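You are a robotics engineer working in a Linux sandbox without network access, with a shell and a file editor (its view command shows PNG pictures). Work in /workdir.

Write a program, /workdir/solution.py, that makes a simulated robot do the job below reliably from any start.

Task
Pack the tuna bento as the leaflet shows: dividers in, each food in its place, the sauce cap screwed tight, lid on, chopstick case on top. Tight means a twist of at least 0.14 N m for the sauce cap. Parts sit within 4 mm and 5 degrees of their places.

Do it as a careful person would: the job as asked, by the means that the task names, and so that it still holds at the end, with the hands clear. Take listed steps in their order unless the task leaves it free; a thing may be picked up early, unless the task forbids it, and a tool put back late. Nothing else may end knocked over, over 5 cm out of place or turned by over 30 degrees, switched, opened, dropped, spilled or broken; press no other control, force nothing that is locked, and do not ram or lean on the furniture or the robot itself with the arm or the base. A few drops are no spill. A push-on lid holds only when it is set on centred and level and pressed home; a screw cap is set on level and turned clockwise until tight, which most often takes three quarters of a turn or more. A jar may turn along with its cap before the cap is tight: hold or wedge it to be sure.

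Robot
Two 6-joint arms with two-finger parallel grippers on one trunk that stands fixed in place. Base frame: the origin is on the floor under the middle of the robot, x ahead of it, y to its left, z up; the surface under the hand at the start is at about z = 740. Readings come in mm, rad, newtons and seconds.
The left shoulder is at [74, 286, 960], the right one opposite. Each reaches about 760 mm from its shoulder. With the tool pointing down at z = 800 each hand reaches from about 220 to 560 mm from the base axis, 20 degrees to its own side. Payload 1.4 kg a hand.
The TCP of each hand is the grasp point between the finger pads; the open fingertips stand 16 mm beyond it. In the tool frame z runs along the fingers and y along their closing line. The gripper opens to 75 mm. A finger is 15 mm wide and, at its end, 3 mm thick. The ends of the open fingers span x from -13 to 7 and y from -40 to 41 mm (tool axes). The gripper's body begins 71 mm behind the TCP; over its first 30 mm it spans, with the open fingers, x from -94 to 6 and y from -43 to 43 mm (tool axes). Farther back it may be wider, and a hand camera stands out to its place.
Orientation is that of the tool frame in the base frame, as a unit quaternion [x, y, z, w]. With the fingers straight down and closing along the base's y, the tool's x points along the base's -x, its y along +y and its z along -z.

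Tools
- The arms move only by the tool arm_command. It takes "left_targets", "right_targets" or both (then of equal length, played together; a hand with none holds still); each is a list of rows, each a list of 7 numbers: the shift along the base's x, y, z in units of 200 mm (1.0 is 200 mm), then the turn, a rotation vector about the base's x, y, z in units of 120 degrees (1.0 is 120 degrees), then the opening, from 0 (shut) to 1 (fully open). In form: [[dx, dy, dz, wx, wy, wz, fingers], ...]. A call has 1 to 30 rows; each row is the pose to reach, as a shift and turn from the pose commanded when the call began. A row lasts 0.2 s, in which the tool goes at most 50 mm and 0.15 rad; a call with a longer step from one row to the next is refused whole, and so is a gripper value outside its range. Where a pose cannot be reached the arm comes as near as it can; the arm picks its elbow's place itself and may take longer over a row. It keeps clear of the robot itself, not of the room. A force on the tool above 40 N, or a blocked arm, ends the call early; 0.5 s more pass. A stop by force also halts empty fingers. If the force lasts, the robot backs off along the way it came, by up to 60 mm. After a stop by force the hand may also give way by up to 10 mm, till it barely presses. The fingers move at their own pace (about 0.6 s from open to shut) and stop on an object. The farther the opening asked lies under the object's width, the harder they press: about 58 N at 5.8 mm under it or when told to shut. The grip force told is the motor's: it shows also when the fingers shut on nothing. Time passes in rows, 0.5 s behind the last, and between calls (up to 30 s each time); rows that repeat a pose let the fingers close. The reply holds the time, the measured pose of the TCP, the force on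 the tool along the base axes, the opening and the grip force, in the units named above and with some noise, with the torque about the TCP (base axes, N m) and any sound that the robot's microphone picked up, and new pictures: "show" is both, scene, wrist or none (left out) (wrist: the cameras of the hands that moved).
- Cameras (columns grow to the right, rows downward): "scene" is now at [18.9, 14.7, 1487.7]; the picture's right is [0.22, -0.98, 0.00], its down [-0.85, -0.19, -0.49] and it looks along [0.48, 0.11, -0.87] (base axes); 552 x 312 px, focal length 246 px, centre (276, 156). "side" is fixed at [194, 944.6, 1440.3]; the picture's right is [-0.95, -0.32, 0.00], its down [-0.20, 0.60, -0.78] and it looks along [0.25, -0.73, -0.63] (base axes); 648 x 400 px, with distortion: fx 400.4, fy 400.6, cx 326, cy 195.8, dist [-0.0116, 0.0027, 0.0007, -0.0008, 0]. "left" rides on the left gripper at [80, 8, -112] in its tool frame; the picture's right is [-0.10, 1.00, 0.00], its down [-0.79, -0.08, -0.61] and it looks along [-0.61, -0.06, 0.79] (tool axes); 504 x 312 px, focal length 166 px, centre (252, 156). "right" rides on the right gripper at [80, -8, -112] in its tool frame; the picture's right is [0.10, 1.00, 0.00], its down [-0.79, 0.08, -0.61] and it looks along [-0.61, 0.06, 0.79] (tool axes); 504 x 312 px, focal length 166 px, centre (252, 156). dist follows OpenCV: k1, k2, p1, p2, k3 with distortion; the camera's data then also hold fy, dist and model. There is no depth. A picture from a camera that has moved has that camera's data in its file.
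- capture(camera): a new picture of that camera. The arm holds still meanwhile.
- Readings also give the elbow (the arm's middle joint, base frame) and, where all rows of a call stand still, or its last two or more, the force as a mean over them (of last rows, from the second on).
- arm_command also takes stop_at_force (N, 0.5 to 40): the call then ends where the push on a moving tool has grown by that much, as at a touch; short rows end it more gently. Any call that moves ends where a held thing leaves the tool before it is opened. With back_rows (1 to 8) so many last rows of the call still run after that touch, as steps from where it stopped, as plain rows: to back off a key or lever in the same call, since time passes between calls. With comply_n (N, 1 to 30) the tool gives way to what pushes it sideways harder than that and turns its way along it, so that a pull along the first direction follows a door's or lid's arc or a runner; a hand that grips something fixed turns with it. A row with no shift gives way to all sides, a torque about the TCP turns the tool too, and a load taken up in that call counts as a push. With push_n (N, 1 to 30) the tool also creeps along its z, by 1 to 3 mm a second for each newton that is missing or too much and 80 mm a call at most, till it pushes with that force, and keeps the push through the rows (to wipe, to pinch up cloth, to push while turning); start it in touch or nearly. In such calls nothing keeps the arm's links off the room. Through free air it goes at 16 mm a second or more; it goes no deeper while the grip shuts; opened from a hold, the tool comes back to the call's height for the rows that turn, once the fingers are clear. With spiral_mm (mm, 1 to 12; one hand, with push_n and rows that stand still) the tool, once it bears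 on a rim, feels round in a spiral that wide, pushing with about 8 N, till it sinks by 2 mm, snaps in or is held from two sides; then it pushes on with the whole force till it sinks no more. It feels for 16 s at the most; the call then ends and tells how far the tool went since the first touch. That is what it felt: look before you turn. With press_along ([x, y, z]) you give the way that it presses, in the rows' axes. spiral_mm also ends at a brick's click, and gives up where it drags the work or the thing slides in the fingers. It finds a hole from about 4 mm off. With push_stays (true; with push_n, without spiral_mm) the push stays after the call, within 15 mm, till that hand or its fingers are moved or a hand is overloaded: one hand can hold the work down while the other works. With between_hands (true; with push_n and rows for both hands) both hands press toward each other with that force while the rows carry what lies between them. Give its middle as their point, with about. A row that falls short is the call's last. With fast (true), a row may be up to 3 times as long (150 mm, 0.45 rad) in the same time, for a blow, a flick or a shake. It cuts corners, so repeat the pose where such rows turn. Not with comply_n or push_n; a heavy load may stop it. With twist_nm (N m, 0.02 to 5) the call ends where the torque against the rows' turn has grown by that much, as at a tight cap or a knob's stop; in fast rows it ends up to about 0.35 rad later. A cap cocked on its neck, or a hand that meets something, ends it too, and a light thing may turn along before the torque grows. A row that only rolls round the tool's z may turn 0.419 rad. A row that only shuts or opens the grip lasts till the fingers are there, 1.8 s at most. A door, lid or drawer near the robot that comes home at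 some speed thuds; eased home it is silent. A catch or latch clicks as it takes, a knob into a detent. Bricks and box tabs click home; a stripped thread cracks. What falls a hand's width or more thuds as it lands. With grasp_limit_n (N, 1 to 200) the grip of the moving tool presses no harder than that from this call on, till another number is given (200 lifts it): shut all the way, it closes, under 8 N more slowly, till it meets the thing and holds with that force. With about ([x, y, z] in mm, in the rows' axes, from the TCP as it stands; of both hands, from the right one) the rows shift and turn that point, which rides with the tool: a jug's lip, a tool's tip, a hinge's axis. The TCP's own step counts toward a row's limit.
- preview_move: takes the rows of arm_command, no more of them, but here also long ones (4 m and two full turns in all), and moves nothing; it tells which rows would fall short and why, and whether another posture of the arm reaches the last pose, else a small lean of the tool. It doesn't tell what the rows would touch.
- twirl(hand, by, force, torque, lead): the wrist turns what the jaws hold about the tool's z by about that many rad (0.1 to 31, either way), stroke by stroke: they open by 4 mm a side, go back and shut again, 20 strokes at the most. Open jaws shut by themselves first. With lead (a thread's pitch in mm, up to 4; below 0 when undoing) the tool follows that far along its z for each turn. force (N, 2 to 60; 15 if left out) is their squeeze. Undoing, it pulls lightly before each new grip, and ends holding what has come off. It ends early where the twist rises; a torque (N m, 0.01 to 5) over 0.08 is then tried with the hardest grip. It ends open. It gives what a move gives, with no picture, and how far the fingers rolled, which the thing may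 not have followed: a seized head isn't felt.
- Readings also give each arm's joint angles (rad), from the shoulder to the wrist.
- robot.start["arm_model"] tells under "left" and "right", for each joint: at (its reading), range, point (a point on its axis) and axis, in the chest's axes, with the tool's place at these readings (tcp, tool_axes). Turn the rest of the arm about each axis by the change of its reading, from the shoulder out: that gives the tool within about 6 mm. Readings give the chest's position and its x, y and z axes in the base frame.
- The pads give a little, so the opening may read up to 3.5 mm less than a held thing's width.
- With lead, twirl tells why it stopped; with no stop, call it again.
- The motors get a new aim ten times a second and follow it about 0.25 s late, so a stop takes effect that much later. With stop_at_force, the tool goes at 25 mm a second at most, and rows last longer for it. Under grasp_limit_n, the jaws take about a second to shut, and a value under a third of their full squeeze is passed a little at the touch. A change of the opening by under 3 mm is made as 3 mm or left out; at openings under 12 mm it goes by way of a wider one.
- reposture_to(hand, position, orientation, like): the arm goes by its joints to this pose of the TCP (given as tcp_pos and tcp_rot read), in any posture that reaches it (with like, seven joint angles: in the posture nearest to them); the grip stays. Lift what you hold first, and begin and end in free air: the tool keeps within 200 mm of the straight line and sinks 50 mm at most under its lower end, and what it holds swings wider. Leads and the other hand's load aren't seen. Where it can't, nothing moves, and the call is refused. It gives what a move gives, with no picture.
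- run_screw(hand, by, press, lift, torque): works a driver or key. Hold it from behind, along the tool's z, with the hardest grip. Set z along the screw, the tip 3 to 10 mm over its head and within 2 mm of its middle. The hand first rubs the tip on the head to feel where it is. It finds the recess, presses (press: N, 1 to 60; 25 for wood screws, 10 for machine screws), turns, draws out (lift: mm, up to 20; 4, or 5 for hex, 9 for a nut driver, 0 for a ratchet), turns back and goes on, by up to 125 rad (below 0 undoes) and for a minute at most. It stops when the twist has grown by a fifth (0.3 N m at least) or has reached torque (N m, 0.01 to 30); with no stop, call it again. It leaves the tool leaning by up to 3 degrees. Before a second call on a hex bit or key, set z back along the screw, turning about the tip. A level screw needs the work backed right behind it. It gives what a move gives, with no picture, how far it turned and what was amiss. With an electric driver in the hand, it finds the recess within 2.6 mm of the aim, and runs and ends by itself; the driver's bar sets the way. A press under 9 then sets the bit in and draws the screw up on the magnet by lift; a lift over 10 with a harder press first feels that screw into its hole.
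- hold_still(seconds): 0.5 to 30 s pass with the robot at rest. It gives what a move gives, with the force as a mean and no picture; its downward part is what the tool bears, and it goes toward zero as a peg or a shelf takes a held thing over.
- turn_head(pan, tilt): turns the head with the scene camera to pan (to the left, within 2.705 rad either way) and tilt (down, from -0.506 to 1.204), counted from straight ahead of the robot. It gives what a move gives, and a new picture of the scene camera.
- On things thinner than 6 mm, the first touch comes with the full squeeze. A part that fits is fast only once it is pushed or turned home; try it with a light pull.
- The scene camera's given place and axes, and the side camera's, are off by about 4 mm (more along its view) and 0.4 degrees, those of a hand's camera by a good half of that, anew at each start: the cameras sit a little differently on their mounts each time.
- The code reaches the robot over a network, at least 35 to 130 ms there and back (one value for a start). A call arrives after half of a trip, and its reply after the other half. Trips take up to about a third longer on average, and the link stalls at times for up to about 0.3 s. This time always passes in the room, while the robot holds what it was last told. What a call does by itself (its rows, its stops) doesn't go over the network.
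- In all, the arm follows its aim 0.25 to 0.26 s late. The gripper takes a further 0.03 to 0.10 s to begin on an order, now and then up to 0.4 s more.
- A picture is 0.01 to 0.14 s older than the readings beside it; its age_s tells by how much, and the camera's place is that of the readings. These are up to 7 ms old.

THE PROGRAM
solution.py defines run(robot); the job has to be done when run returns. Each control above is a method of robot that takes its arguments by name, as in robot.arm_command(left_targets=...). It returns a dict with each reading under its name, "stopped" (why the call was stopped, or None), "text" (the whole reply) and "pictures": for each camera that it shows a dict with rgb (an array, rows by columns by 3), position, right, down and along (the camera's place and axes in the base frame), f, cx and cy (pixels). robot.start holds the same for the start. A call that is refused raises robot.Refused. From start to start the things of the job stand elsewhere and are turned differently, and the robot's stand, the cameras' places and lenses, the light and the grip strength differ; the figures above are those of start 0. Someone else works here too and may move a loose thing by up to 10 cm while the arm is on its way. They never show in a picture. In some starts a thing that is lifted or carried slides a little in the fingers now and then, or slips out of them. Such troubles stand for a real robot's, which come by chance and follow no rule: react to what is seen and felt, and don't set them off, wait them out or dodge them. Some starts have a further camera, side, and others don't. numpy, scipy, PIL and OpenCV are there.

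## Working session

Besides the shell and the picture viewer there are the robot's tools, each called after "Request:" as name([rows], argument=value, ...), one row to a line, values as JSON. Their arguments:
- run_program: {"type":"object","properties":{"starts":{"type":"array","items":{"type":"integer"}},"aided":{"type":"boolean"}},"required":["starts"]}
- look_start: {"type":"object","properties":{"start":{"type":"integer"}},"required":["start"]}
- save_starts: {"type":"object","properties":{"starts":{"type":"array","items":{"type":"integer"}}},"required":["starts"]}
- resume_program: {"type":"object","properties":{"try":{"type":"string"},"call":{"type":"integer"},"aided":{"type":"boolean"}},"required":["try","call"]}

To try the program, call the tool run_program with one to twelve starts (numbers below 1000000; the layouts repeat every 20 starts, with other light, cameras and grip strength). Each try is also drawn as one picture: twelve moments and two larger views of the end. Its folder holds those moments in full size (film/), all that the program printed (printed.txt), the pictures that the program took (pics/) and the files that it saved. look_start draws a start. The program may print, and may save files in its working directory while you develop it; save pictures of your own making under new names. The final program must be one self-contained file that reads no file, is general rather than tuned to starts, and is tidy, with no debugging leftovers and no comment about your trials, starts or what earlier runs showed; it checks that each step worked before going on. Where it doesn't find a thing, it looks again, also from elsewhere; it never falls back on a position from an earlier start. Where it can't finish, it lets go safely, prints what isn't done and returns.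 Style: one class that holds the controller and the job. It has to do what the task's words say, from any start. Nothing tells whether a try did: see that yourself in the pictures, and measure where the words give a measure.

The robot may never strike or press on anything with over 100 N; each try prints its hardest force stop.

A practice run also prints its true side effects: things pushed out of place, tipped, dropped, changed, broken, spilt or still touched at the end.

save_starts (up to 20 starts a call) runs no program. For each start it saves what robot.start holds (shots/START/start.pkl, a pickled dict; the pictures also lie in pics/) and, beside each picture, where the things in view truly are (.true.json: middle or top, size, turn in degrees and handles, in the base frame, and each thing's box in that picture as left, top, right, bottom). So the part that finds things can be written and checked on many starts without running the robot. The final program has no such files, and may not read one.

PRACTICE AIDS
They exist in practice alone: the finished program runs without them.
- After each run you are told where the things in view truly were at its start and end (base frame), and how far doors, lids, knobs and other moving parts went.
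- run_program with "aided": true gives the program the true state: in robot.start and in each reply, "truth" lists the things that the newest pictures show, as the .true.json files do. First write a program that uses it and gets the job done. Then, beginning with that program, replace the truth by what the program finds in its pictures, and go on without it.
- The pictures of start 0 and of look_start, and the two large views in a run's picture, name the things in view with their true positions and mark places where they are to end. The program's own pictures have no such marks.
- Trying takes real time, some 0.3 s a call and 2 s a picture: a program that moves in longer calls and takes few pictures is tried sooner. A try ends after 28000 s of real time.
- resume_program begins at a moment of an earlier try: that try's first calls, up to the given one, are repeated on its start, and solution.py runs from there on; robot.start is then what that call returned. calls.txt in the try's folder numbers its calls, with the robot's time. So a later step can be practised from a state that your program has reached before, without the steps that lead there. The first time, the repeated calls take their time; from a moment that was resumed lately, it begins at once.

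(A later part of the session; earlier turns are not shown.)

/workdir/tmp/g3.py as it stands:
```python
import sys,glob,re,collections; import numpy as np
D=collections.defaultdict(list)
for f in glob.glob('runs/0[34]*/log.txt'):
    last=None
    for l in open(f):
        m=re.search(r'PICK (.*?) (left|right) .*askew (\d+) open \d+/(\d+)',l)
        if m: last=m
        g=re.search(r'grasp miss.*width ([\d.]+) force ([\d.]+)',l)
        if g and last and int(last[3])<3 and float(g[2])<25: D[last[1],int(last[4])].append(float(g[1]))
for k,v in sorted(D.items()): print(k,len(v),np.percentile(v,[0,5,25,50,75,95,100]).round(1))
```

```bash
cd /workdir && cat src/40_job.py
```

```text
    # ------------------------------------------------------------ putting things in their places

    def sits(self, thing):
        return thing.seated and not thing.doubtful

    def misfit(self, thing):
        """How far a thing in the box is from its place: sideways, in height, and by tilt or turn in degrees."""
        off = inv(thing.place) @ thing.pose
        turned = abs(wrap(yaw_of(off), thing.shape.period)) if thing.shape.period else 0
        return np.array([norm(off[:2, 3]), abs(off[2, 3]), max(tilt_of(off), turned) / DEG])

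    def overhead(self, thing):
        """The tool's pose that has the camera straight over the thing, and shows it and most of the box."""
        heading, pitch, height = grid(np.arange(24) * np.pi / 12, [0.15, 0.35], [222, 250])
        tools = (shift(*self.where(thing)[:2, 3], BOARD_Z + height + 20 * (thing is self.case))
                 @ turn(2, heading) @ turn(1, pitch) @ FLIP @ shift(*-CAMERA_MOUNT['left'][:3, 3]))
        rim = carry(self.where(self.box), corner_points(self.box.shape, 20))
        shows = in_sight('left', tools, rim[rim[:, 2] > BOARD_Z + 30]).mean(1)
        if thing is self.case:
            shows += 2 * in_sight('left', tools, carry(self.where(thing), corner_points(thing.shape, 60))).all(1)
        way = abs(self.rough_joints('left', tools) - self.arms['left'].q) @ [1, 1, 1, 1, 1, 0.3]
        costs = self.awkwardness('left', tools) + 0.4 * way - 3 * shows
        return tools[np.argmin(costs + (15 - self.clearance(tools, self.bulk('left', 75))).clip(0))]

    def inspect(self, things):
        """Looks straight down on each of these things in the box, and judges whether it is in its place.

        One that was found there before is judged a little more mildly.
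        """
        for thing in things:
            self.reach('left', self.overhead(thing), 75)
            view = self.look('left', [self.box])
            self.check_dividers(view)
            flat = self.where(self.box) @ shift(*thing.pose[:2, 3], thing.place[2, 3]) @ turn(2, yaw_of(thing.pose))
            seen, contrast = centre_on(view, thing.shape, inv(self.camera(view)) @ flat)
            if contrast > 0.115 and thing.kind not in ('pot', 'case'):
                self.assume(thing, self.camera(view) @ seen, self.spread(thing, flat, 0.4, 0.3, 0.005, 0.012), 'box')
            else:
                self.loosen(thing, 2, 2.5 if thing is self.case else 0.3, 0.01, 1.5 / thing.shape.half.max())
                thing.doubtful = thing.tumbled = not self.confirm(view, thing)
            limits = [6, 3, 6] if thing.kind == 'pot' else [3.3, 5.5, 3.9] if thing.seated else [2.8, 5.5, 3.2]
            thing.seated = (self.misfit(thing) < limits).all()

    def check_dividers(self, view):
        """Only their joints hold the short dividers, so a push may swivel them."""
        for divider in self.dividers[1:] * (self.box.kind == 'divided box'):
            angle = swivel(view, inv(self.camera(view)) @ self.where(self.box) @ divider.place)
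            if abs(angle) > 3.5 * DEG and divider.tries < 3:
                divider.pose, divider.seated = divider.place @ turn(2, angle), False

    def square_up(self, divider):
        """Takes a swivelled divider by the top of one end and turns it back, then checks on what stands beside it."""
        self.unload('left')
        grips = turn(2, np.array([0, np.pi])) @ shift(-62, 0, 27) @ FLIP
        tools = self.where(self.box) @ np.array([[divider.pose], [divider.place]]) @ grips
        room = self.clearance(tools, hand_points(20), [divider])
        grip = grips[np.argmin((self.awkwardness('left', tools) + 0.3 * (6 - room).clip(0)).sum(0))]
        at = lambda pose, up: self.where(self.box) @ shift(z=up) @ pose @ grip
        divider.tries += 1
        self.reach('left', at(divider.pose, HOVER), 20)
        self.look('left', [self.box])
        for up in (16, 0):
            self.approach('left', at(divider.pose, up), 30)
            self.aim('left', lambda: at(divider.pose, up), [self.box], FINE * 1.3)
        self.fingers('left', 0, grasp_limit_n=15)
        self.approach('left', at(divider.place, 0), 10)
        self.aim('left', lambda: at(divider.place, 0), [self.box])
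        self.fingers('left', 16)
        self.withdraw('left')
        divider.pose, divider.seated = divider.place, True
        self.inspect([thing for thing in self.packed if thing.shape.small and self.sits(thing)])

    def leeway(self, thing, goal, reach, heights):
        """The goal, shifted along the box by up to this much to where the thing has most room on its way down."""
        steps = np.linspace(-reach, reach, 17)
        poses = self.where(self.box) @ shift(steps, 0, np.array(heights)[:, None]) @ goal
        room = distances(carry(poses, corner_points(thing.shape)), self.solids([thing], floor=False)).min((0, 2))
        return shift(steps[np.argmax(np.minimum(room, 9) - 0.1 * abs(steps))]) @ goal

    def come_over(self, thing, goal, up, tolerance=FINE):
        """Brings the load to this height over its goal in the box, and aims it there."""
        self.reach('left', self.over('left', goal, 'box', max(up + 10, 62)))
        view = self.look_at_load('left', [self.box])
        self.look_round(view, (self.where(self.box) @ goal)[:3, 3], [thing])
        self.approach('left', self.over('left', goal, 'box', up))
        self.aim('left', lambda: self.over('left', goal, 'box', up), [self.box, thing], tolerance)

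    def lay_in(self, thing, goal):
        """Sets a food, a cup or the pot on the floor of the box.  One that touches down early has slid in the fingers."""
        self.come_over(thing, self.leeway(thing, goal, 8, [8, 25, 42]), 40, FINE * [1, 1, 2, 1.5, 1.5, 1])
        self.approach('left', self.over('left', self.leeway(thing, goal, 8, [8, 25]), 'box', 9), 35)
        goal = self.leeway(thing, goal, 0.8, [8])
        self.look('left', others=[self.box])
        height = lambda: (self.where(thing) - self.where(self.box) @ goal)[2, 3]
        if height() < 14:
            self.settle('left', self.over('left', goal, 'box', 9), FINE * [1.3, 1.3, 3, 2, 2, 2], 3)
            self.approach('left', self.over('left', goal, 'box', 2.5), 20)
        if height() > 12:
            thing.pose = inv(self.tool('left')) @ shift(z=-9) @ self.where(thing)
            self.withdraw('left')
            self.stand(thing)
            raise RuntimeError(f'the {thing.kind} does not get down to its place')
        up = height() if height() > 6 else 2.5
        self.aim('left', lambda: self.over('left', goal, 'box', up), [self.box], FINE * [0.9, 0.9, 1.5, 1.3, 1.3, 1])
        self.release('left', goal, 'box', 2)
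        self.inspect([thing] + [other for other in self.packed if other.shape.small and self.sits(other)
                                and norm((other.place - thing.place)[:2, 3]) < 45])

    def offsets(self, thing, goal):
        """How far each corner of the load is from where it would be at the goal, along the goal's axes."""
        self.look_at_load('left', [self.box])
        corners = corner_points(thing.shape)
        return carry(inv(self.where(self.box) @ goal) @ self.where(thing), corners) - corners

    def work_in(self, divider, goal, up):
        """Lowers the divider to this height over its goal, or pushes it home if that is below 0.
        Where it catches on a rib, both its ends are wiggled under a light push."""
        self.approach('left', self.over('left', goal, 'box', up), 25)
        for width in (4, 7, 10, None):
            top = self.offsets(divider, goal)[:, 2].max()
            if top < max(up + 5, 3.5):
                return
            if width is None:
                divider.misses += 1
                raise RuntimeError(f'the {divider.kind} does not go in')
            along, one, other = width * np.sin(np.outer([2, 1, 1.5], np.linspace(0, 4 * np.pi, 37)))
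            poses = goal @ shift(along / 3, (one + other) / 2) @ turn(2, (one - other) / (2 * divider.shape.half[0]))
            self.follow('left', self.joints_for('left', self.over('left', poses, 'box', top - 9)))
            self.loosen(self.box, 1.5, 0, 0, 0.015)
            self.approach('left', self.over('left', goal, 'box', up), 25)

    def slot_in(self, divider, goal):
        if self.obscure(divider, 'left'):
            self.reach('left', shift(z=30) @ self.arms['left'].lifted)
            self.look_at_load('left')
        self.come_over(divider, goal, 52)
        self.approach('left', self.over('left', goal, 'box', 38), 25)
        self.aim('left', lambda: self.over('left', goal, 'box', 38), [self.box], FINE * [0.8, 0.6, 1, 1, 0.6, 0.4])
        for up in (20, 6, -16):
            self.work_in(divider, goal, up)
        self.approach('left', self.over('left', goal, 'box', 0), 25)
        if abs(self.offsets(divider, goal)[:, 1]).max() > 4.5:
            raise RuntimeError(f'the {divider.kind} stands beside its slot')
        self.release('left', goal, 'box', 1)
        self.assume(divider, self.where(self.box) @ goal, np.diag(FINE**2) / 4, 'box')
        divider.seated = True
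        if all(each.seated for each in self.dividers):
            self.box.kind, self.box.shape = 'divided box', SHAPES['divided box']

    def press_on(self, lid, goal):
        """The lid hides the rim and fits closely: one corner is hooked in first and draws the box into line."""
        corner, hinge = np.array([118.6, 83.1, -5]), unit(np.array([-118.6, 83.1, 0]))

        def hooked(tilt, along, up):
            pose = goal @ shift(*corner + [along, along, 0]) @ twist(np.r_[0, 0, 0, tilt * hinge]) @ shift(*-corner)
            return self.over('left', pose, 'box', up)

        self.reach('left', self.over('left', goal @ shift(-80 * np.sign(lid.pose[0, 0])), 'box', 62))
        self.look_at_load('left', [self.box])
        self.come_over(lid, goal, 55, FINE * 2)
        self.approach('left', hooked(0.07, -3, 14))
        self.settle('left', hooked(0.07, -3, 14), FINE * [0.8, 0.8, 1, 0.5, 0.4, 0.4])
        for step in ((0.07, -3, -1), (0.07, 4, -1), (0, 4, -2), (0, 0, -6)):
            self.approach('left', hooked(*step), 15)
        self.play('left', [self.arms['left'].command] * 25, push_n=28, press_along=[0, 0, -1])
        self.regain_command('left')
        if (inv(self.where(self.box) @ goal) @ self.where(lid))[2, 3] > 2.5:
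            raise RuntimeError('the lid does not go home')
        self.release('left', goal, 'box', 1)
        for thing in self.things:
            if thing.holder == 'box':
                thing.pose, thing.holder, thing.ignored = None, None, True
        self.box.kind, self.box.shape, self.packed = 'closed box', SHAPES['closed box'], []
        self.loosen(self.box, 3, 0, 0, 0.02)
        self.look('left', [self.box])

    def lay_on(self, case, goal):
        """One long edge of the case goes in between the rails first, and leans on one of them while the rest follows."""
        def rolled(angle, aside, up):
            pose = goal @ shift(0, side * (11 + aside), -9) @ turn(0, -side * angle) @ shift(0, -side * 11, 9)
            return self.over('left', pose, 'box', up)

        side = np.sign((inv(self.where(self.box) @ goal) @ [60, 300, 960, 1])[1])
        self.come_over(case, goal, 26, FINE * 2)
        self.approach('left', rolled(0.25, -3.5, 17), 30)
        self.aim('left', lambda: rolled(0.25, -3.5, 17), [self.box], FINE * [1, 1.2, 1.2, 1.5, 0.7, 0.7], 2)
        for step in ((0.25, -3.5, 6.5), (0.25, 3, 6.5), (0, 3, 5), (0, 0, 1)):
            self.approach('left', rolled(*step), 15)
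        self.release('left', goal, 'box', 1.5)
        self.inspect([case])

    # ------------------------------------------------------------ the sauce cap

    def stroke(self, goal):
        """The cap's poses, clockwise, through the longest turn that the wrist can make at this goal."""
        goals = shift(*goal[:3, 3]) @ turn(2, np.arange(0, 2 * np.pi, 0.1))
        tools = self.over('left', goals, 'box', 0)
        costs, roll = self.awkwardness('left', tools), inverse('left', tools)[:, 5]
        easy = [k for k in np.argsort(-roll) if costs[k] < max(1.6, costs.min() + 1)]
        arc = max(np.split(easy, np.flatnonzero(np.diff(roll[easy]) < -0.3) + 1), key=len)
        if len(arc) < 8:
            raise RuntimeError('the wrist cannot turn the cap there')
        return goals[arc]

    def sees_pot(self, goal):
        """Holds the cap over its goal, so that the camera looks past it, and tells whether the pot stands below."""
        self.reach('left', self.over('left', goal, 'box', 62) @ shift(x=-25))
        view = self.look_at_load('left', [self.box])
        for spread in (2, 7):
            self.loosen(self.pot, spread)
            if self.confirm(view, self.pot):
                return True
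        return False

    def set_on(self, arc):
        """Hooks the cap's skirt over the neck on one side, draws the pot into line with it, and levels it.
        Returns a short piece of the arc that begins there."""
        def hooked(tilt, aside, up):
            pose = shift(*(self.pot.pose - arc[0])[:2, 3]) @ arc[first] @ heading
            return self.over('left', pose @ shift(0, side * aside) @ turn(0, -side * tilt) @ inv(heading), 'box', up)

        heading = turn(2, yaw_of(inv(self.cap.pose) @ FLIP))
        first, side = grid(np.arange(max(len(arc) - 17, 1)), [-1, 1])
        tools = np.array([hooked(0.25, 5.5, 16), hooked(0.25, 5.5, 0), hooked(0, -5, -3)])
        hand = carry(tools, hand_points(self.arms['left'].width)[:, :3])
        room = distances(hand, self.solids([self.cap, self.pot])).min((0, 2))
        best = np.argmin(self.awkwardness('left', tools).max(0) + 0.4 * (9 - room).clip(0) + 0.01 * first)
        first, side = first[best], side[best]
        self.reach('left', self.over('left', arc[first], 'box', 45))
        self.approach('left', hooked(0.25, 5.5, 16))
        self.aim('left', lambda: hooked(0.25, 5.5, 9), [self.box], FINE * [1, 1, 1, 2, 2, 3])
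        for step in ((0.25, 5.5, 0), (0.25, -1, 0), (0, -1, -5)):
            self.approach('left', hooked(*step), 15)
        return arc[first:first + 18]

    def turn_down(self, arc):
        """Turns what the left hand holds along the arc, pressing so that the pot doesn't turn along too soon."""
        self.approach('left', self.over('left', arc[0], 'box', -22), 40)
        self.follow('left', self.joints_for('left', self.over('left', arc, 'box', -22)))
        self.approach('left', self.over('left', arc[-1], 'box', -3))
        self.withdraw('left', 65)

    def reshape_pot(self, kind):
        """The pot counts as one thing with its cap while that is on it."""
        pot = self.pot
        rise = shift(z=SHAPES[kind].half[2] - pot.shape.half[2])
        pot.kind, pot.shape, pot.place = kind, SHAPES[kind], pot.place @ rise

    def close_pot(self):
        """Fetches the cap and turns it onto the pot's thread.  It has caught once the pot comes up with it."""
        cap, pot = self.cap, self.pot
< truncated lines 252-367 >
...stand(each) for each in [thing] + sorted(loose, key=apart)):
            thing.doubtful = thing.holder not in SIDE
            raise RuntimeError(f'no hand can take the {thing.kind}')

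    def unload(self, hand):
        """Puts down what the hand holds at a free spot, or else where it was taken."""
        thing = self.held(hand)
        if thing is None or thing.shape.small and self.stand(thing):
            return
        way = None
        if not (thing.shape.small or thing is self.box or hand == 'right' or fallen(thing.kind, self.where(thing))):
            poses, costs = self.sidings(thing, [])
            way = self.plan(hand, thing, either_way(poses, costs))
        self.set_down(hand, thing.origin if way is None else way.goal)

    def shove(self, thing, poses, costs):
        """Carries a large thing to one of these poses."""
        goals = either_way(poses, costs)
        way = self.plan('left', thing, goals, True)
        if way is None:
            thing.doubtful = thing.holder not in SIDE
            raise RuntimeError(f'the {thing.kind} cannot be moved')
        self.pick(thing, way)
        self.set_down('left', (self.plan('left', thing, goals) or way).goal)

    def raise_fallen(self, divider):
        """A fallen divider can only be taken by its edges.  The right hand does that and hands it over, for which
        the tool's y has to point to the divider's top.  If need be, the left hand first lays it ready."""
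        pose = self.where(divider)
        if divider.holder != 'right':
            goals = lambda grip: (pose[None], np.inf if grip.held[2, 1] < 0 else 0)
            way = self.plan('right', divider, goals, bound=3 + 3 * divider.tries)
            if way is None:
                divider.tries += 1
                poses, costs = self.sidings(divider, [])
                poses, costs = np.r_[poses, poses @ turn(2, np.pi)] @ shift(z=-14.5), np.r_[costs, costs]
                tools = poses @ shift(62, 0, np.array([[14], [70]])) @ FLIP
                costs = 3 * costs + self.awkwardness('right', tools).sum(0).clip(0, 20)
                lying = turn(2, np.arctan2(*pose[:2, 2])) @ shift(*-pose[:3, 3]) @ pose
                return self.shove(divider, poses @ shift(z=abs(pose[2, :3]) @ divider.shape.half - 2.5) @ lying, costs)
            self.pick(divider, way)
        return self.hand_over(divider)

    def hand_over(self, divider):
        """The right hand holds the divider out about upright, and the left one takes it from above by its other half."""
        anchors, figures = handles(divider.kind, np.eye(4))
        pose = min(grip_poses(anchors, figures, np.zeros((len(anchors), 5)))[0],
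                   key=lambda pose: (pose @ CAMERA_MOUNT['left'])[0, 3] * inv(divider.pose)[0, 3])
        x, y, yaw, roll = grid(np.arange(270, 451, 30), np.arange(-90, 151, 30), np.arange(36) * np.pi / 18, [-0.35, 0, 0.35])
        spots = shift(x, y, BOARD_Z + 150) @ turn(2, yaw) @ turn(0, roll)
        costs = abs(roll) + 2 * self.in_box(carry(spots, corner_points(divider.shape, 60))).any(1)
        for back in (0, 100):
            costs += self.awkwardness('left', backed(spots @ pose, back))
            costs += self.awkwardness('right', spots @ inv(divider.pose) @ shift(z=-0.6 * back))
        if np.isinf(costs.min()):
            self.unload('right')
            raise RuntimeError(f'the {divider.kind} cannot be handed over')
        spot = spots[np.argmin(costs)]
        self.reach('right', spot @ inv(divider.pose))
        self.reach('left', backed(spot @ pose, 100), 25)
        self.loosen(divider, 2, 2, 0.02, 0.02)
        grip = SimpleNamespace(pose=pose, held=pose, width=5, opening=25)
        try:
            self.take(divider, SimpleNamespace(hand='left', grip=grip))
        except RuntimeError:
            self.withdraw('left', 90)
            raise
        self.fingers('right', 55)
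        self.slide('right', self.tool('right') @ shift(z=-60))
        self.withdraw('left', 40)
        self.arms['left'].lifted = self.tool('left')
        self.loosen(divider, 3, 2, 0.04, 0.01)
        self.look_at_load('left')

    def place_box(self):
        """One step towards having the box where the left hand reaches all of it; True once it is there."""
        self.unload('left')
        self.clear_doubts([self.box, self.lid, self.case])
        poses = self.flat_poses(self.box, np.arange(-150, 360, 15))
        poses = np.r_[[self.where(self.box)], poses[norm(poses[:, :2, 3] - [60, 300], axis=1) < 490]]
        points, movable = self.footprint(self.box, poses), [self.lid, self.case]
        room = distances(points, self.solids([self.box] + movable, floor=False)).min(1)
        in_way = np.array([distances(points, [(self.where(thing), thing.shape.half, 0)]).min(1) < 10 for thing in movable])
        costs = self.box_costs(poses) + (self.beyond_board(points).max(1) + 5).clip(0) / 12
        costs[0], in_way[:, 0] = costs[0] - 1.2 + 20 * (tilt_of(poses[0]) > 2.2 * DEG), False
        costs[1:] += (np.where(room > 22, (35 - room).clip(0) / 15, np.inf) + [1.0, 0.6] @ in_way)[1:]
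        options = []
        for k in np.argsort(costs)[:25]:
            if all(costs[k] < option[0] for option in options):
                extra, taken = self.clearing(poses[k], [thing for thing, hit in zip(movable, in_way[:, k]) if hit])
                options.append((costs[k] + 0.4 * extra, k, taken))
        _, best, taken = min(options, key=lambda option: option[0])
        if len(taken) > 1:
            thing, _ = taken.pop(1)
            self.shove(thing, *self.sidings(thing, taken))
        elif best:
            good = (costs < costs[best] + 0.5) & ~in_way.any(0) & (np.arange(len(poses)) > 0)
            self.shove(self.box, poses[good], 3 * (costs[good] - costs[best]))
        self.box_cost = self.box_costs(poses[best][None])[0]
        return not best

    def drag_box(self):
        """Slides the box with its contents back into easier reach, if there is a free way."""
        box, start = self.box, self.where(self.box)
        x, y, yaw = grid(np.arange(-120, 121, 15), np.arange(-120, 121, 15), np.arange(-4, 5) * 0.2)
        on_way = lambda share, k: shift(share * x[k], share * y[k]) @ start @ turn(2, share * yaw[k])
        poses, solids = on_way(1, slice(None)), self.solids([box], floor=False)
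        costs = self.box_costs(poses) + (self.beyond_board(self.footprint(box, poses)).max(1) + 5).clip(0) / 12
        costs += 0.004 * np.hypot(x, y) + 0.5 * abs(yaw)
        now = self.box_costs(start[None])[0]
        some = np.flatnonzero(costs < now - 0.5)
        needed = min(distances(self.footprint(box, start), solids).min() - 1, 12)
        for share in (1, 0.75, 0.5, 0.25):
            some = some[distances(self.footprint(box, on_way(share, some)), solids).min(1) > needed]
        way = self.plan('left', box, lambda grip: (poses[some], 3 * costs[some]), True) if len(some) else None
        if way is not None:
            self.take(box, way)
            self.slide('left', self.over('left', way.goal, None, 1), 30)
            self.leave('left', way.goal)
        self.box_cost = self.box_costs(self.where(box)[None])[0]

    def face_fan(self):
        """Turns the box's frame so that its front is the wall with the gold fan."""
        x, z = grid(np.r_[-12:13:4, -60:-39:4, 40:61:4], np.arange(-2, 11, 3))
        towards = np.sign((inv(self.box.pose) @ [60, 300, 0, 1])[1])
        points = carry(self.box.pose, np.c_[x, np.full(len(x), 88.5 * towards), z])
        tools, shows = self.outlooks('left', points, (810, 930), 30000)
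        eyes = (tools @ CAMERA_MOUNT['left'])[:, :3, 3]
        rays = eyes - points.mean(0)
        worth = shows.all(1) * towards * (rays @ self.box.pose[:3, 1]) / norm(rays, axis=1)**2
        for k in np.argsort(-worth)[:min(60, (worth > 0).sum())]:
            clear = self.clearance(tools[k], self.bulk('left', 75)) > 20
            if clear and not hidden(eyes[k], points, self.blocks(without=[self.box])).any():
                self.reach('left', tools[k], 75)
                view = self.look('left', [self.box])
                pixels = project(view, carry(inv(self.camera(view)), points))
                if look_up(view, pixels)[1].mean() > 0.9:
                    gold = cv2.remap(view.colour, *pixels.T[:, None].astype(np.float32), cv2.INTER_LINEAR)[0, :, 1]
                    fan = np.median(gold[abs(x) < 20]) - np.median(gold[abs(x) > 20]) > 25
                    self.front = turn(2, np.pi * (fan == (towards > 0)))
                    return True
        return False

    # ------------------------------------------------------------ the job

    def clear_doubts(self, needed):
        """Finds the needed things, and then whatever else the hands might run into unawares."""
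        for thing in needed:
            self.locate(thing)
        for thing in self.things:
            if not thing.ignored:
                with suppress(RuntimeError):
                    self.locate(thing)

    def fetch(self, thing):
        """Takes the thing with the left hand, fit for its place; or else brings it nearer and returns None.
        One that has failed to go in twice is put down and taken anew."""
        for hand in SIDE:
            if self.held(hand) is not thing or thing.misses > 1:
                self.unload(hand)
        self.clear_doubts([self.box, thing])
        strayed = self.box.shape.lined and self.box_costs(self.where(self.box)[None])[0] > self.box_cost + 1.5
        if strayed and (thing.shape.small or thing.holder != 'left'):
            self.unload('left')
            return self.drag_box()
        if thing in self.dividers and (thing.holder == 'right' or fallen(thing.kind, self.where(thing))):
            return self.raise_fallen(thing)
        bound = (2.5 if thing is self.lid else 5) + 3 * max(thing.tries - thing.shape.small, 0)
        way = self.plan('left', thing, self.seats(thing), not thing.shape.small, bound)
        thing.tries += way is None
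        if way is not None and not thing.ambiguous:
            self.pick(thing, way)
            thing.tries = 0
            return inv(self.where(self.box)) @ (self.plan('left', thing, self.seats(thing)) or way).goal
        if thing.shape.small:
            self.stage(thing)
        elif thing.holder == 'left' or thing not in self.dividers:
            self.shove(thing, *self.sidings(thing, []))
        else:
            thing.doubtful = thing.tumbled = thing.tries > 2
        return None

    def fill(self):
        """One step for the first of the things packed so far that isn't in its place; True once they all are."""
        self.clear_doubts([self.box] + self.packed)
        thing = next((thing for thing in self.packed if not self.sits(thing)), None)
        if thing in self.dividers and self.box.kind == 'divided box':
            self.square_up(thing)
            return False
        loose = thing and thing.holder == 'box' and not thing.ambiguous and (thing.shape.small or thing is self.case)
        if loose and (self.misfit(thing) < [7, 4, 10]).all():
            self.unload('left')
            self.inspect([thing])
        goal = self.fetch(thing) if thing and not self.sits(thing) else None
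        if goal is not None:
            fit = {'long divider': self.slot_in, 'short divider': self.slot_in, 'lid': self.press_on, 'case': self.lay_on}
            fit.get(thing.kind, self.lay_in)(thing, goal)
        return all(map(self.sits, self.packed))

    def attempt(self, name, step, *arguments):
        """Repeats a step until it reports success, backing off after each setback."""
        for _ in range(20):
            try:
                if step(*arguments):
                    return
            except RuntimeError as setback:
                print(f'{name}: {setback}')
                self.back_off()
        raise RuntimeError(f'{name} did not succeed')

    def back_off(self):
        """Lifts the hands off the work.  A large thing may have swung in the fingers, so it is lifted further."""
        for hand in SIDE:
            thing = self.held(hand)
            large = thing is not None and not thing.shape.small
            if self.tool(hand)[2, 3] < BOARD_Z + 85 + 30 * large:
                with suppress(RuntimeError):
                    self.withdraw(hand, HOVER + 35 * large)
                if large:
                    self.cov[np.ix_(thing.rows, thing.rows)] += 16 * self.arms[hand].sliding

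    def pack(self, kind):
        """Puts all things of a kind in their places, the nearest first."""
        for x, y, yaw in PLACES[kind]:
            free = [thing for thing in self.things if thing.kind == kind and thing.place is None]
            thing = max(free, key=lambda thing: -1e3 if thing.pose is None else self.where(thing)[1, 3] - self.where(thing)[0, 3])
            z = LID_Z if thing is self.lid else self.box_level() - BOARD_Z - 27.5 + thing.shape.half[2]
            thing.place = self.front @ shift(x, y, z) @ turn(2, yaw * DEG)
            self.packed.append(thing)
            self.attempt(f'placing the {kind}', self.fill)

    def check_over(self):
        self.inspect([thing for thing in self.packed if thing.shape.small and self.sits(thing)])
        return self.fill()

    def steps(self):
        """The leaflet's steps, each with what it achieves."""
        def packing(*kinds):
            return lambda: [self.pack(kind) for kind in kinds]

        return [('finding the things', self.survey),
                ('setting the box ready', lambda: self.attempt('moving the box', self.place_box)),
                ('fitting the dividers', packing('long divider', 'short divider')),
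                ('finding the front of the box', lambda: self.attempt('looking for the fan', self.face_fan)),
                ('filling the back row', packing('tuna', 'omelette', 'rice ball')),
                ('filling the front row', packing('ginger cup', 'bean cup', 'roll', 'pot')),
                ('screwing the cap tight', lambda: self.attempt('sealing the pot', self.seal_pot)),
                ('checking the filling', lambda: self.attempt('checking the filling', self.check_over)),
                ('pressing the lid on', packing('lid')),
                ('laying the chopstick case on top', packing('case'))]

    def clear_hands(self):
        """Puts down whatever is held and takes both hands away from the work."""
        for hand in SIDE:
            with suppress(RuntimeError, self.robot.Refused):
                self.unload(hand)
            with suppress(RuntimeError, self.robot.Refused):
                self.back_off()
                self.travel(hand, PARKED[hand], 75)

    def work(self):
        steps = self.steps()
        try:
            while steps:
                steps[0][1]()
                steps.pop(0)
            print('The bento is packed.')
        except Exception as trouble:
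            print(f'Giving up: {trouble}. Not done: ' + '; '.join(name for name, _ in steps) + '.')
        self.clear_hands()
```

```bash
cd /workdir && cat harness.py; cat exp/g3.py; cat tmp/gs.py
```

```text
# ======== dev harness
import sys, pickle, time, traceback
np.set_printoptions(precision=1, suppress=True, linewidth=170)
NAME={'closed box':'box','bento box':'box','seared tuna slice':'tuna','omelette slice':'omelette','cucumber roll':'roll','bento lid':'lid'}
U=np.array([1,1,1,1/DEG,1/DEG,1/DEG])
def tpose(t): return shift(*t['centre'])@turn(2,t['yaw']*DEG)
class Tap:
    def __init__(s,robot): s._r=robot; s.start=robot.start; s.Refused=robot.Refused; s.n=0; s.t=robot.start.get('t',0); s.last=dict(robot.start); s.f=open('calls.pkl','wb'); s.packer=None; MOCK or pickle.dump((0,'start',{},{k:v for k,v in robot.start.items() if k not in('pictures',)}),s.f)
    drop=None
    def dropped(s,kw):
        h,at,kind=s.drop; s.drop=None; rows=kw[h+'_targets']; k=min(max(int((at-s.t)/.2),0),27); w=min((s.last[h+'_width']+12)/75,1)
        s._r.arm_command(**{h+'_targets':rows[:k]+[rows[min(k+j,len(rows)-1)][:6]+[w] for j in range(3)]}); s.n+=1
        r=dict(s._r.arm_command(**{h+'_targets':[[0]*7]*5},show='both')); r['stopped']='forced drop'
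        print(f'[{s.n}] FORCED DROP',kind,h,r[h+'_tcp_pos'],[(t['centre'],t['yaw'],t['tilt']) for t in r.get('truth',[]) if NAME.get(t['name'],t['name'])==kind]); return r
    def __getattr__(s,name):
        def call(**kw):
            s.n+=1
            try: r=s.dropped(kw) if name=='arm_command' and s.drop and s.drop[0]+'_targets' in kw and not {'push_n','twist_nm'}&set(kw) and s.t+.2*len(kw[s.drop[0]+'_targets'])>s.drop[1] else getattr(s._r,name)(**kw)
            except s.Refused as e: print(f'[{s.n}] REFUSED',name,str(e)[:200]); raise
            s.last.update({k:v for k,v in r.items() if k!='pictures'}); s.t=r.get('t',s.t); s.pics=r.get('pictures')
            odd={k:v for k,v in r.items() if 'out of reach' in k or 'sound' in k or 'hear' in k or (k=='stopped' and v)}
            if 'push_n' in kw: odd=r['text'].split('chest')[-1][-400:]
            if odd: print(f'[{s.n}] t={s.t}',name,str(odd)[:400])
            pickle.dump((s.n,name,kw,{k:v for k,v in r.items() if k not in('pictures','truth')}),s.f); s.f.flush()
            return r
        return call
class Dev(BentoPacker):
    def __init__(s,robot):
        s.obs=open('obs.pkl','wb'); s.quiet=False; s.t0=time.time(); super().__init__(Tap(robot))
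    def say(s,*a): print(f'[{s.robot.n}] t={s.robot.t:.0f}',*a)
    def truth(s,kind): return [t for t in s.robot.last.get('truth',[]) if NAME.get(t['name'],t['name'])==kind]
    def of(s,kind): return [t for t in s.things if t.kind==kind]
    def from_truth(s):
        for kind in set(KINDS):
            for th,t in zip(s.of(kind),sorted(s.truth(kind),key=lambda t:-t['centre'][0])):
                P=tpose(t); flat=t['tilt']==0; s.assume(th,P,s.spread(th,P,4,.6 if flat else 3,.005 if flat else .03 if t['tilt']<5 else .3,.03))
        s.set_room(shift(*s.of('long divider')[0].pose[:3,3]))
    def view_of(s,camera,picture):
        v=super().view_of(camera,picture); v.n=s.robot.n; v.camera=camera; v.width=s.arms[camera].width if camera in s.arms else 0; v.gains=np.median(s.gains.get(camera,[np.ones(3)])[-9:],0); return v
    def observe(s,view,thing,*a,**k):
        rows=np.r_[:78,thing.rows]; M0,J=s.expect(view,thing); cov=J@s.cov[np.ix_(rows,rows)]@J.T; blocks=s.blocks(s.camera(view),[thing])
        ok=super().observe(view,thing,*a,**k); M1,_=s.expect(view,thing)
        pickle.dump(dict(n=view.n,hand=view.hand,width=view.width,gains=view.gains,kind=thing.kind,held=thing.holder,stats=s.stats[:2],M0=M0,M1=M1,cov=cov,ok=ok,blocks=blocks,cam=s.camera(view)),s.obs); s.obs.flush()
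        if not(s.quiet and ok): s.say(' see',thing.kind,thing.holder or '',untwist(inv(M0)@M1)*U if ok else 'FAILED %.2f %.2f'%s.stats[:2])
        return ok
    def layout(s):
        T=pickle.load(open('/workdir/tmp/truths.pkl','rb')); box=lambda L:np.array([t['centre'] for t in L if t['name']=='bento box'][0])
        return min(range(20),key=lambda n:norm(box(T[n])-box(s.robot.start['truth'])))
    def force(s,hand='left'): return np.array(s.robot.last.get(hand+'_mean force',s.robot.last[hand+'_ft_force']))
    def save(s,name):
        pickle.dump({k:v for k,v in vars(s).items() if k not in('robot','obs','t0')},open(name+'.state','wb')); s.say('state saved',name); open(name+'.stamp','w').write(repr((s.robot.t,list(s.robot.last['left_tcp_pos']))))
    def load(s,path):
        d=pickle.load(open(path,'rb')); new=s.things; vars(s).update(d)
        for a in s.arms.values(): vars(a).setdefault('gaps',[]); vars(a).setdefault('pace',1.); vars(a).setdefault('squeeze',0)
        for t,n in zip(s.things,new): v={**vars(n),**vars(t)}; vars(t).clear(); vars(t).update(v); t.shape=SHAPES[t.kind]
    def hold_pot(s):
        s.fingers('right',0,grasp_limit_n=30); s.say(' HOLD POT',s.arms['right'].width); return super().hold_pot()
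    def drag_box(s): s.say('DRAG',s.where(s.box)[:3,3],s.box_cost,s.box_costs(s.where(s.box)[None])); super().drag_box(); s.say(' dragged',s.where(s.box)[:3,3],s.box_cost)
    def take(s,th,way):
        if th.holder!=way.hand:
            g=way.grip; T=s.where(th)@g.pose; a=untwist(inv(g.pose)@g.held)[3:]/DEG
            s.say('PICK',th.kind,way.hand,s.where(th)[:3,3],'tilt %.0f tool tilt %.0f askew %.0f open %.0f/%.0f cost %.1f/%.1f'%(tilt_of(s.where(th))/DEG,tilt_of(T@FLIP)/DEG,norm(a),g.opening,g.width,getattr(g,'cost',0),getattr(way,'cost',0)),*(('->',way.goal[:3,3],'yaw %.0f tilt %.0f'%(yaw_of(way.goal)/DEG,tilt_of(way.goal)/DEG)) if hasattr(way,'goal') else ()))
        return super().take(th,way)
    def raise_fallen(s,th): s.say('FALLEN',th.kind,th.holder,s.where(th)[:3,3],s.where(th)[:3,1],s.where(th)[:3,2],s.where(s.box)[:3,3]); return super().raise_fallen(th)
    def true_off(s,th):
        T=s.truth(th.kind); B=s.truth('box')
        if not T or not B or th.place is None: return ''
        B=tpose(B[0]); B=B@turn(2,np.pi*(B[:3,0]@s.where(s.box)[:3,0]<0)); t=min(T,key=lambda t:norm(t['centre']-(B@th.place)[:3,3])); d=inv(th.place)@inv(B)@tpose(t)
        return 'true %s yaw %.0f tilt %.0f'%(d[:3,3].round(0),wrap(yaw_of(d),np.pi)/DEG*bool(th.shape.period),t['tilt'])
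    def inspect(s,things):
        for th in things:
            super().inspect([th]); d=inv(th.place)@th.pose
            s.say('SITS' if s.sits(th) else 'OFF',th.kind,d[:3,3],'yaw %.1f tilt %.1f'%(wrap(yaw_of(d),np.pi)/DEG*bool(th.shape.period),tilt_of(d)/DEG),'doubt'*bool(th.doubtful),s.true_off(th))
    def grasp(s,h,th,g):
        m=s.miss(h,s.where(th)@g.pose)*U
        try: super().grasp(h,th,g); s.robot.drop=VICTIM(s,h,th)
        finally: s.say(' grasp miss',m,'width',s.arms[h].width,'force',s.robot.last.get(h+'_grip_force'))
    def release(s,h,goal,holder,sw):
        th=s.held(h); s.robot.drop=None
        if holder: s.say(' release',untwist(inv(s.frame(holder)@goal)@s.where(th))*U,'width',s.arms[h].width,s.true_off(th))
        return super().release(h,goal,holder,sw)
    def gauge(s,b,g,w): s.say(' GAUGE',b.kind,'%.1f'%(s.arms[b.holder].width+.25*s.arms[b.holder].squeeze),g.width,[t['tilt'] for t in sorted(s.truth(b.kind),key=lambda t:norm(t['centre']-s.where(b)[:3,3]))[:1]]); super().gauge(b,g,w)
    def offsets(s,th,goal):
        h=super().offsets(th,goal); s.say(' height %.1f'%h[:,2].max(),untwist(inv(s.where(s.box)@goal)@s.where(th))*U,s.force()); return h
    def back_off(s):
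        s.setbacks=getattr(s,'setbacks',0)+1; s.say('setback',s.setbacks)
        if s.setbacks>LIMIT: raise KeyError('too many setbacks')
        super().back_off()
    def table_views(s,count):
        s.sweeps=getattr(s,'sweeps',0)+1; s.say('table views')
        if s.sweeps>LIMIT+1: raise KeyError('too many sweeps')
        return super().table_views(count)
    def look_for(s,th,p,r):
        s.merits=[]; n=s.robot.n; ok=super().look_for(th,p,r); s.say(' look for',th.kind,p[:3,3],r,'from',n,'%.2f'%ok,'' if th.pose is None else 'tilt %.0f'%(tilt_of(s.where(th))/DEG)); return ok
    def sees_pot(s,goal):
        ok=super().sees_pot(goal); s.say(' SEES POT',ok,s.pot.pose[:3,3],'%.2f %.2f'%s.stats[:2]); return ok
    def turn_down(s,arc):
        th=s.held('left'); rel=lambda:(inv(s.where(s.box))@s.where(th))[:3,3]-arc[0,:3,3]; old=s.approach; out=[rel()]
        def approach(*a): old(*a); out.append(rel()); out.append('F%.0f'%s.force()[2])
        s.approach=approach
        try: super().turn_down(arc)
        finally: del s.approach; s.say(' TURN',th.kind,len(arc),*out)
    def noted(s,thing,each,found):
        if not s.quiet: s.say(' noted',thing.kind,each.pose[:3,3],'tilt %.0f share %.2f outline %.2f merit %.0f'%(tilt_of(each.pose)/DEG,each.share,each.outline,each.merit))
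    def error(s,th):
        T=[t for t in s.robot.last.get('truth',[]) if NAME.get(t['name'],t['name'])==th.kind] or [t for t in s.robot.start.get('truth',[]) if NAME.get(t['name'],t['name'])==th.kind]
        if th.pose is None: return th.kind+' MISSING'
        if not T: return ''
        P=s.where(th); t=min(T,key=lambda t:norm(t['centre']-P[:3,3])); d=P[:3,3]-t['centre']; tl=tilt_of(P)/DEG; dy=abs(wrap(yaw_of(P)-t['yaw']*DEG,np.pi))/DEG*bool(th.shape.period)
        return f"{th.kind} off {norm(d[:2]):.0f} dz {d[2]:.0f} tilt {tl:.0f}/{t['tilt']:.0f} yaw {dy:.0f}" if norm(d[:2])>20 or abs(tl-t['tilt'])>8 or(dy>8 and tl<45) else ''
MOCK=False; LIMIT=9
def VICTIM(s,h,th): return None
def phases(s):
    def pack(*kinds): return lambda:[s.pack(k) for k in kinds]
    return dict(survey=s.survey,box=lambda:s.attempt('box',s.place_box),dividers=pack('long divider','short divider'),fan=lambda:s.attempt('fan',s.face_fan),
        tuna=pack('tuna'),omelette=pack('omelette'),rice=pack('rice ball'),cups=pack('ginger cup','bean cup'),rolls=pack('roll'),pot=pack('pot'),
        cap=lambda:s.attempt('cap',s.seal_pot),check=lambda:s.attempt('check',s.check_over),lid=pack('lid'),case=pack('case'))
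def go(s,*names):
    for name in names or phases(s):
        s.say('=====',name); s.setbacks=s.sweeps=0; phases(s)[name](); s.save(name); s.done=name
def resume(s):
    import glob
    for f in sorted(glob.glob('/workdir/runs/*/*.stamp'))[::-1]:
        t,p=eval(open(f).read())
        if s.robot.start['t']>0 and abs(t-s.robot.start['t'])<.35 and norm(np.subtract(p,s.robot.start['left_tcp_pos']))<2:
            s.load(f[:-5]+'state'); s.quiet=True; s.say('loaded',f); N=list(phases(s)); name=f.split('/')[-1][:-6]
            return N[N.index(name)+1:] if name in N else N
    return list(phases(s))
def run(robot):
    import contextlib
    s=Dev(robot); s.done=''; err=''
    with open('log.txt','w',buffering=1) as f, contextlib.redirect_stdout(sys.stdout if MOCK else f):
        try: experiment(s)
        except Exception: print(traceback.format_exc()); err=traceback.format_exc().splitlines()[-1]
    s.say('done',s.done,err,'real',round(time.time()-s.t0),'cpu',round(time.process_time()))
class Done(Exception): pass
def griptest(s,lim):
    go(s,'survey'); rng=np.random.default_rng(1)
    def grasp(hand,th,g):
        out=[]; arm=s.arms[hand]; W=g.width
        for rep in range(40):
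            s.fingers(hand,0,grasp_limit_n=lim); out.append((arm.width,arm.squeeze)); s.fingers(hand,min(W+rng.uniform(6,12),g.opening))
        o=np.array(out); k=.9 if th.kind=='roll' else 3.2; t=o[:,0]+o[:,1]/k
        print('GRIP',lim,th.kind,W,'w',np.percentile(o[:,0],[0,50,100]),'F',np.percentile(o[:,1],[0,20,50,95,100]),'dent %.1f'%(np.median(t[:3])-np.median(t[-5:])),' '.join('%d:%.1f/%.1f'%(i,*r) for i,r in enumerate(out) if r[1]>7.5)); s.fingers(hand,g.opening); raise Done
    s.grasp=grasp
    for kind in ('tuna','omelette','roll','ginger cup','tuna','omelette','roll','bean cup','tuna'):
        ths=[t for t in s.of(kind) if t.pose is not None and not t.doubtful and not t.tries]
        narrow=len(ths)==1 and kind in('tuna','omelette')
        ways=[(s.plan(h,t,lambda g:(s.where(t)[None],np.array([2.*((g.width<28)!=narrow)])),False,8),t) for t in ths for h in ['right','left']]
        ways=[w for w in ways if w[0]]
        if not ways: continue
        w,th=min(ways,key=lambda w:w[0].cost); th.tries=1
        try: s.take(th,w)
        except Done: s.withdraw(w.hand)
        except RuntimeError as e: print(e); s.back_off()
def experiment(s):
    s.quiet=True; n=int(os.getcwd().split('start')[-1])
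    if n>=200: griptest(s,[1.2,2][n//20%2])
    else: go(s,*resume(s))
"""soft grips over runs: width/force after closing, after lift, later"""
import pickle,glob,re,numpy as np,sys
def stream(p):
    f=open(p,'rb')
    while True:
        try: yield pickle.load(f)
        except Exception: return
G=[]
for d in sorted(glob.glob('/workdir/runs/0[3-9]*_start*')):
    try: L=open(d+'/log.txt').read().splitlines(); C=[c for c in stream(d+'/calls.pkl') if c[1]!='capture' and c[0]]
    except Exception: continue
    P=[(int(l[1:l.index(']')]),re.search(r'PICK (.*?) (left|right) .*open (\d+)/(\d+)',l)) for l in L if ' PICK ' in l]
    for i,(n,name,kw,r) in enumerate(C[:-3]):
        if kw.get('grasp_limit_n',99)<10 and any(p[0]<n for p in P):
            m=[p for p in P if p[0]<n][-1][1]
            if not m: continue
            h=m[2]; G.append(dict(run=d[14:],n=n,kind=m[1],hand=h,open=int(m[3]),nom=int(m[4]),lim=kw['grasp_limit_n'],rows=len(kw[h+'_targets']),dt=r['t']-C[i-1][3]['t'],w0=C[i-1][3][h+'_width'],w=[c[3][h+'_width'] for c in C[i:i+4]],g=[c[3][h+'_grip_force'] for c in C[i:i+4]],stop=(C[i+1][3].get('stopped') or '')[11:16]))
pickle.dump(G,open('/workdir/tmp/grips.pkl','wb'))
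print(len(G),{(g['lim'],g['rows']) for g in G})
K={}
for g in G:
    if g['kind'] in('tuna','omelette','rice ball','roll'): K.setdefault((g['kind'],g['nom']),[]).append(g)
for k,v in sorted(K.items()):
    w=np.array([g['w'][2] for g in v]); med=np.median(w); print(k,len(v),'w',np.quantile(w,[.05,.5,.95]).round(1),'force0',np.quantile([g['g'][0] for g in v],[.05,.5,.95,1]).round(1),'force2',np.quantile([g['g'][2] for g in v],[.05,.5,.95]).round(1))
    for g in v:
        if med*.6<g['w'][2]<med-1.6: print('    ',g['run'],g['n'],g['hand'][0],g['lim'],g['w0'],g['w'],g['g'],g['stop'],round(g['dt'],1))
```

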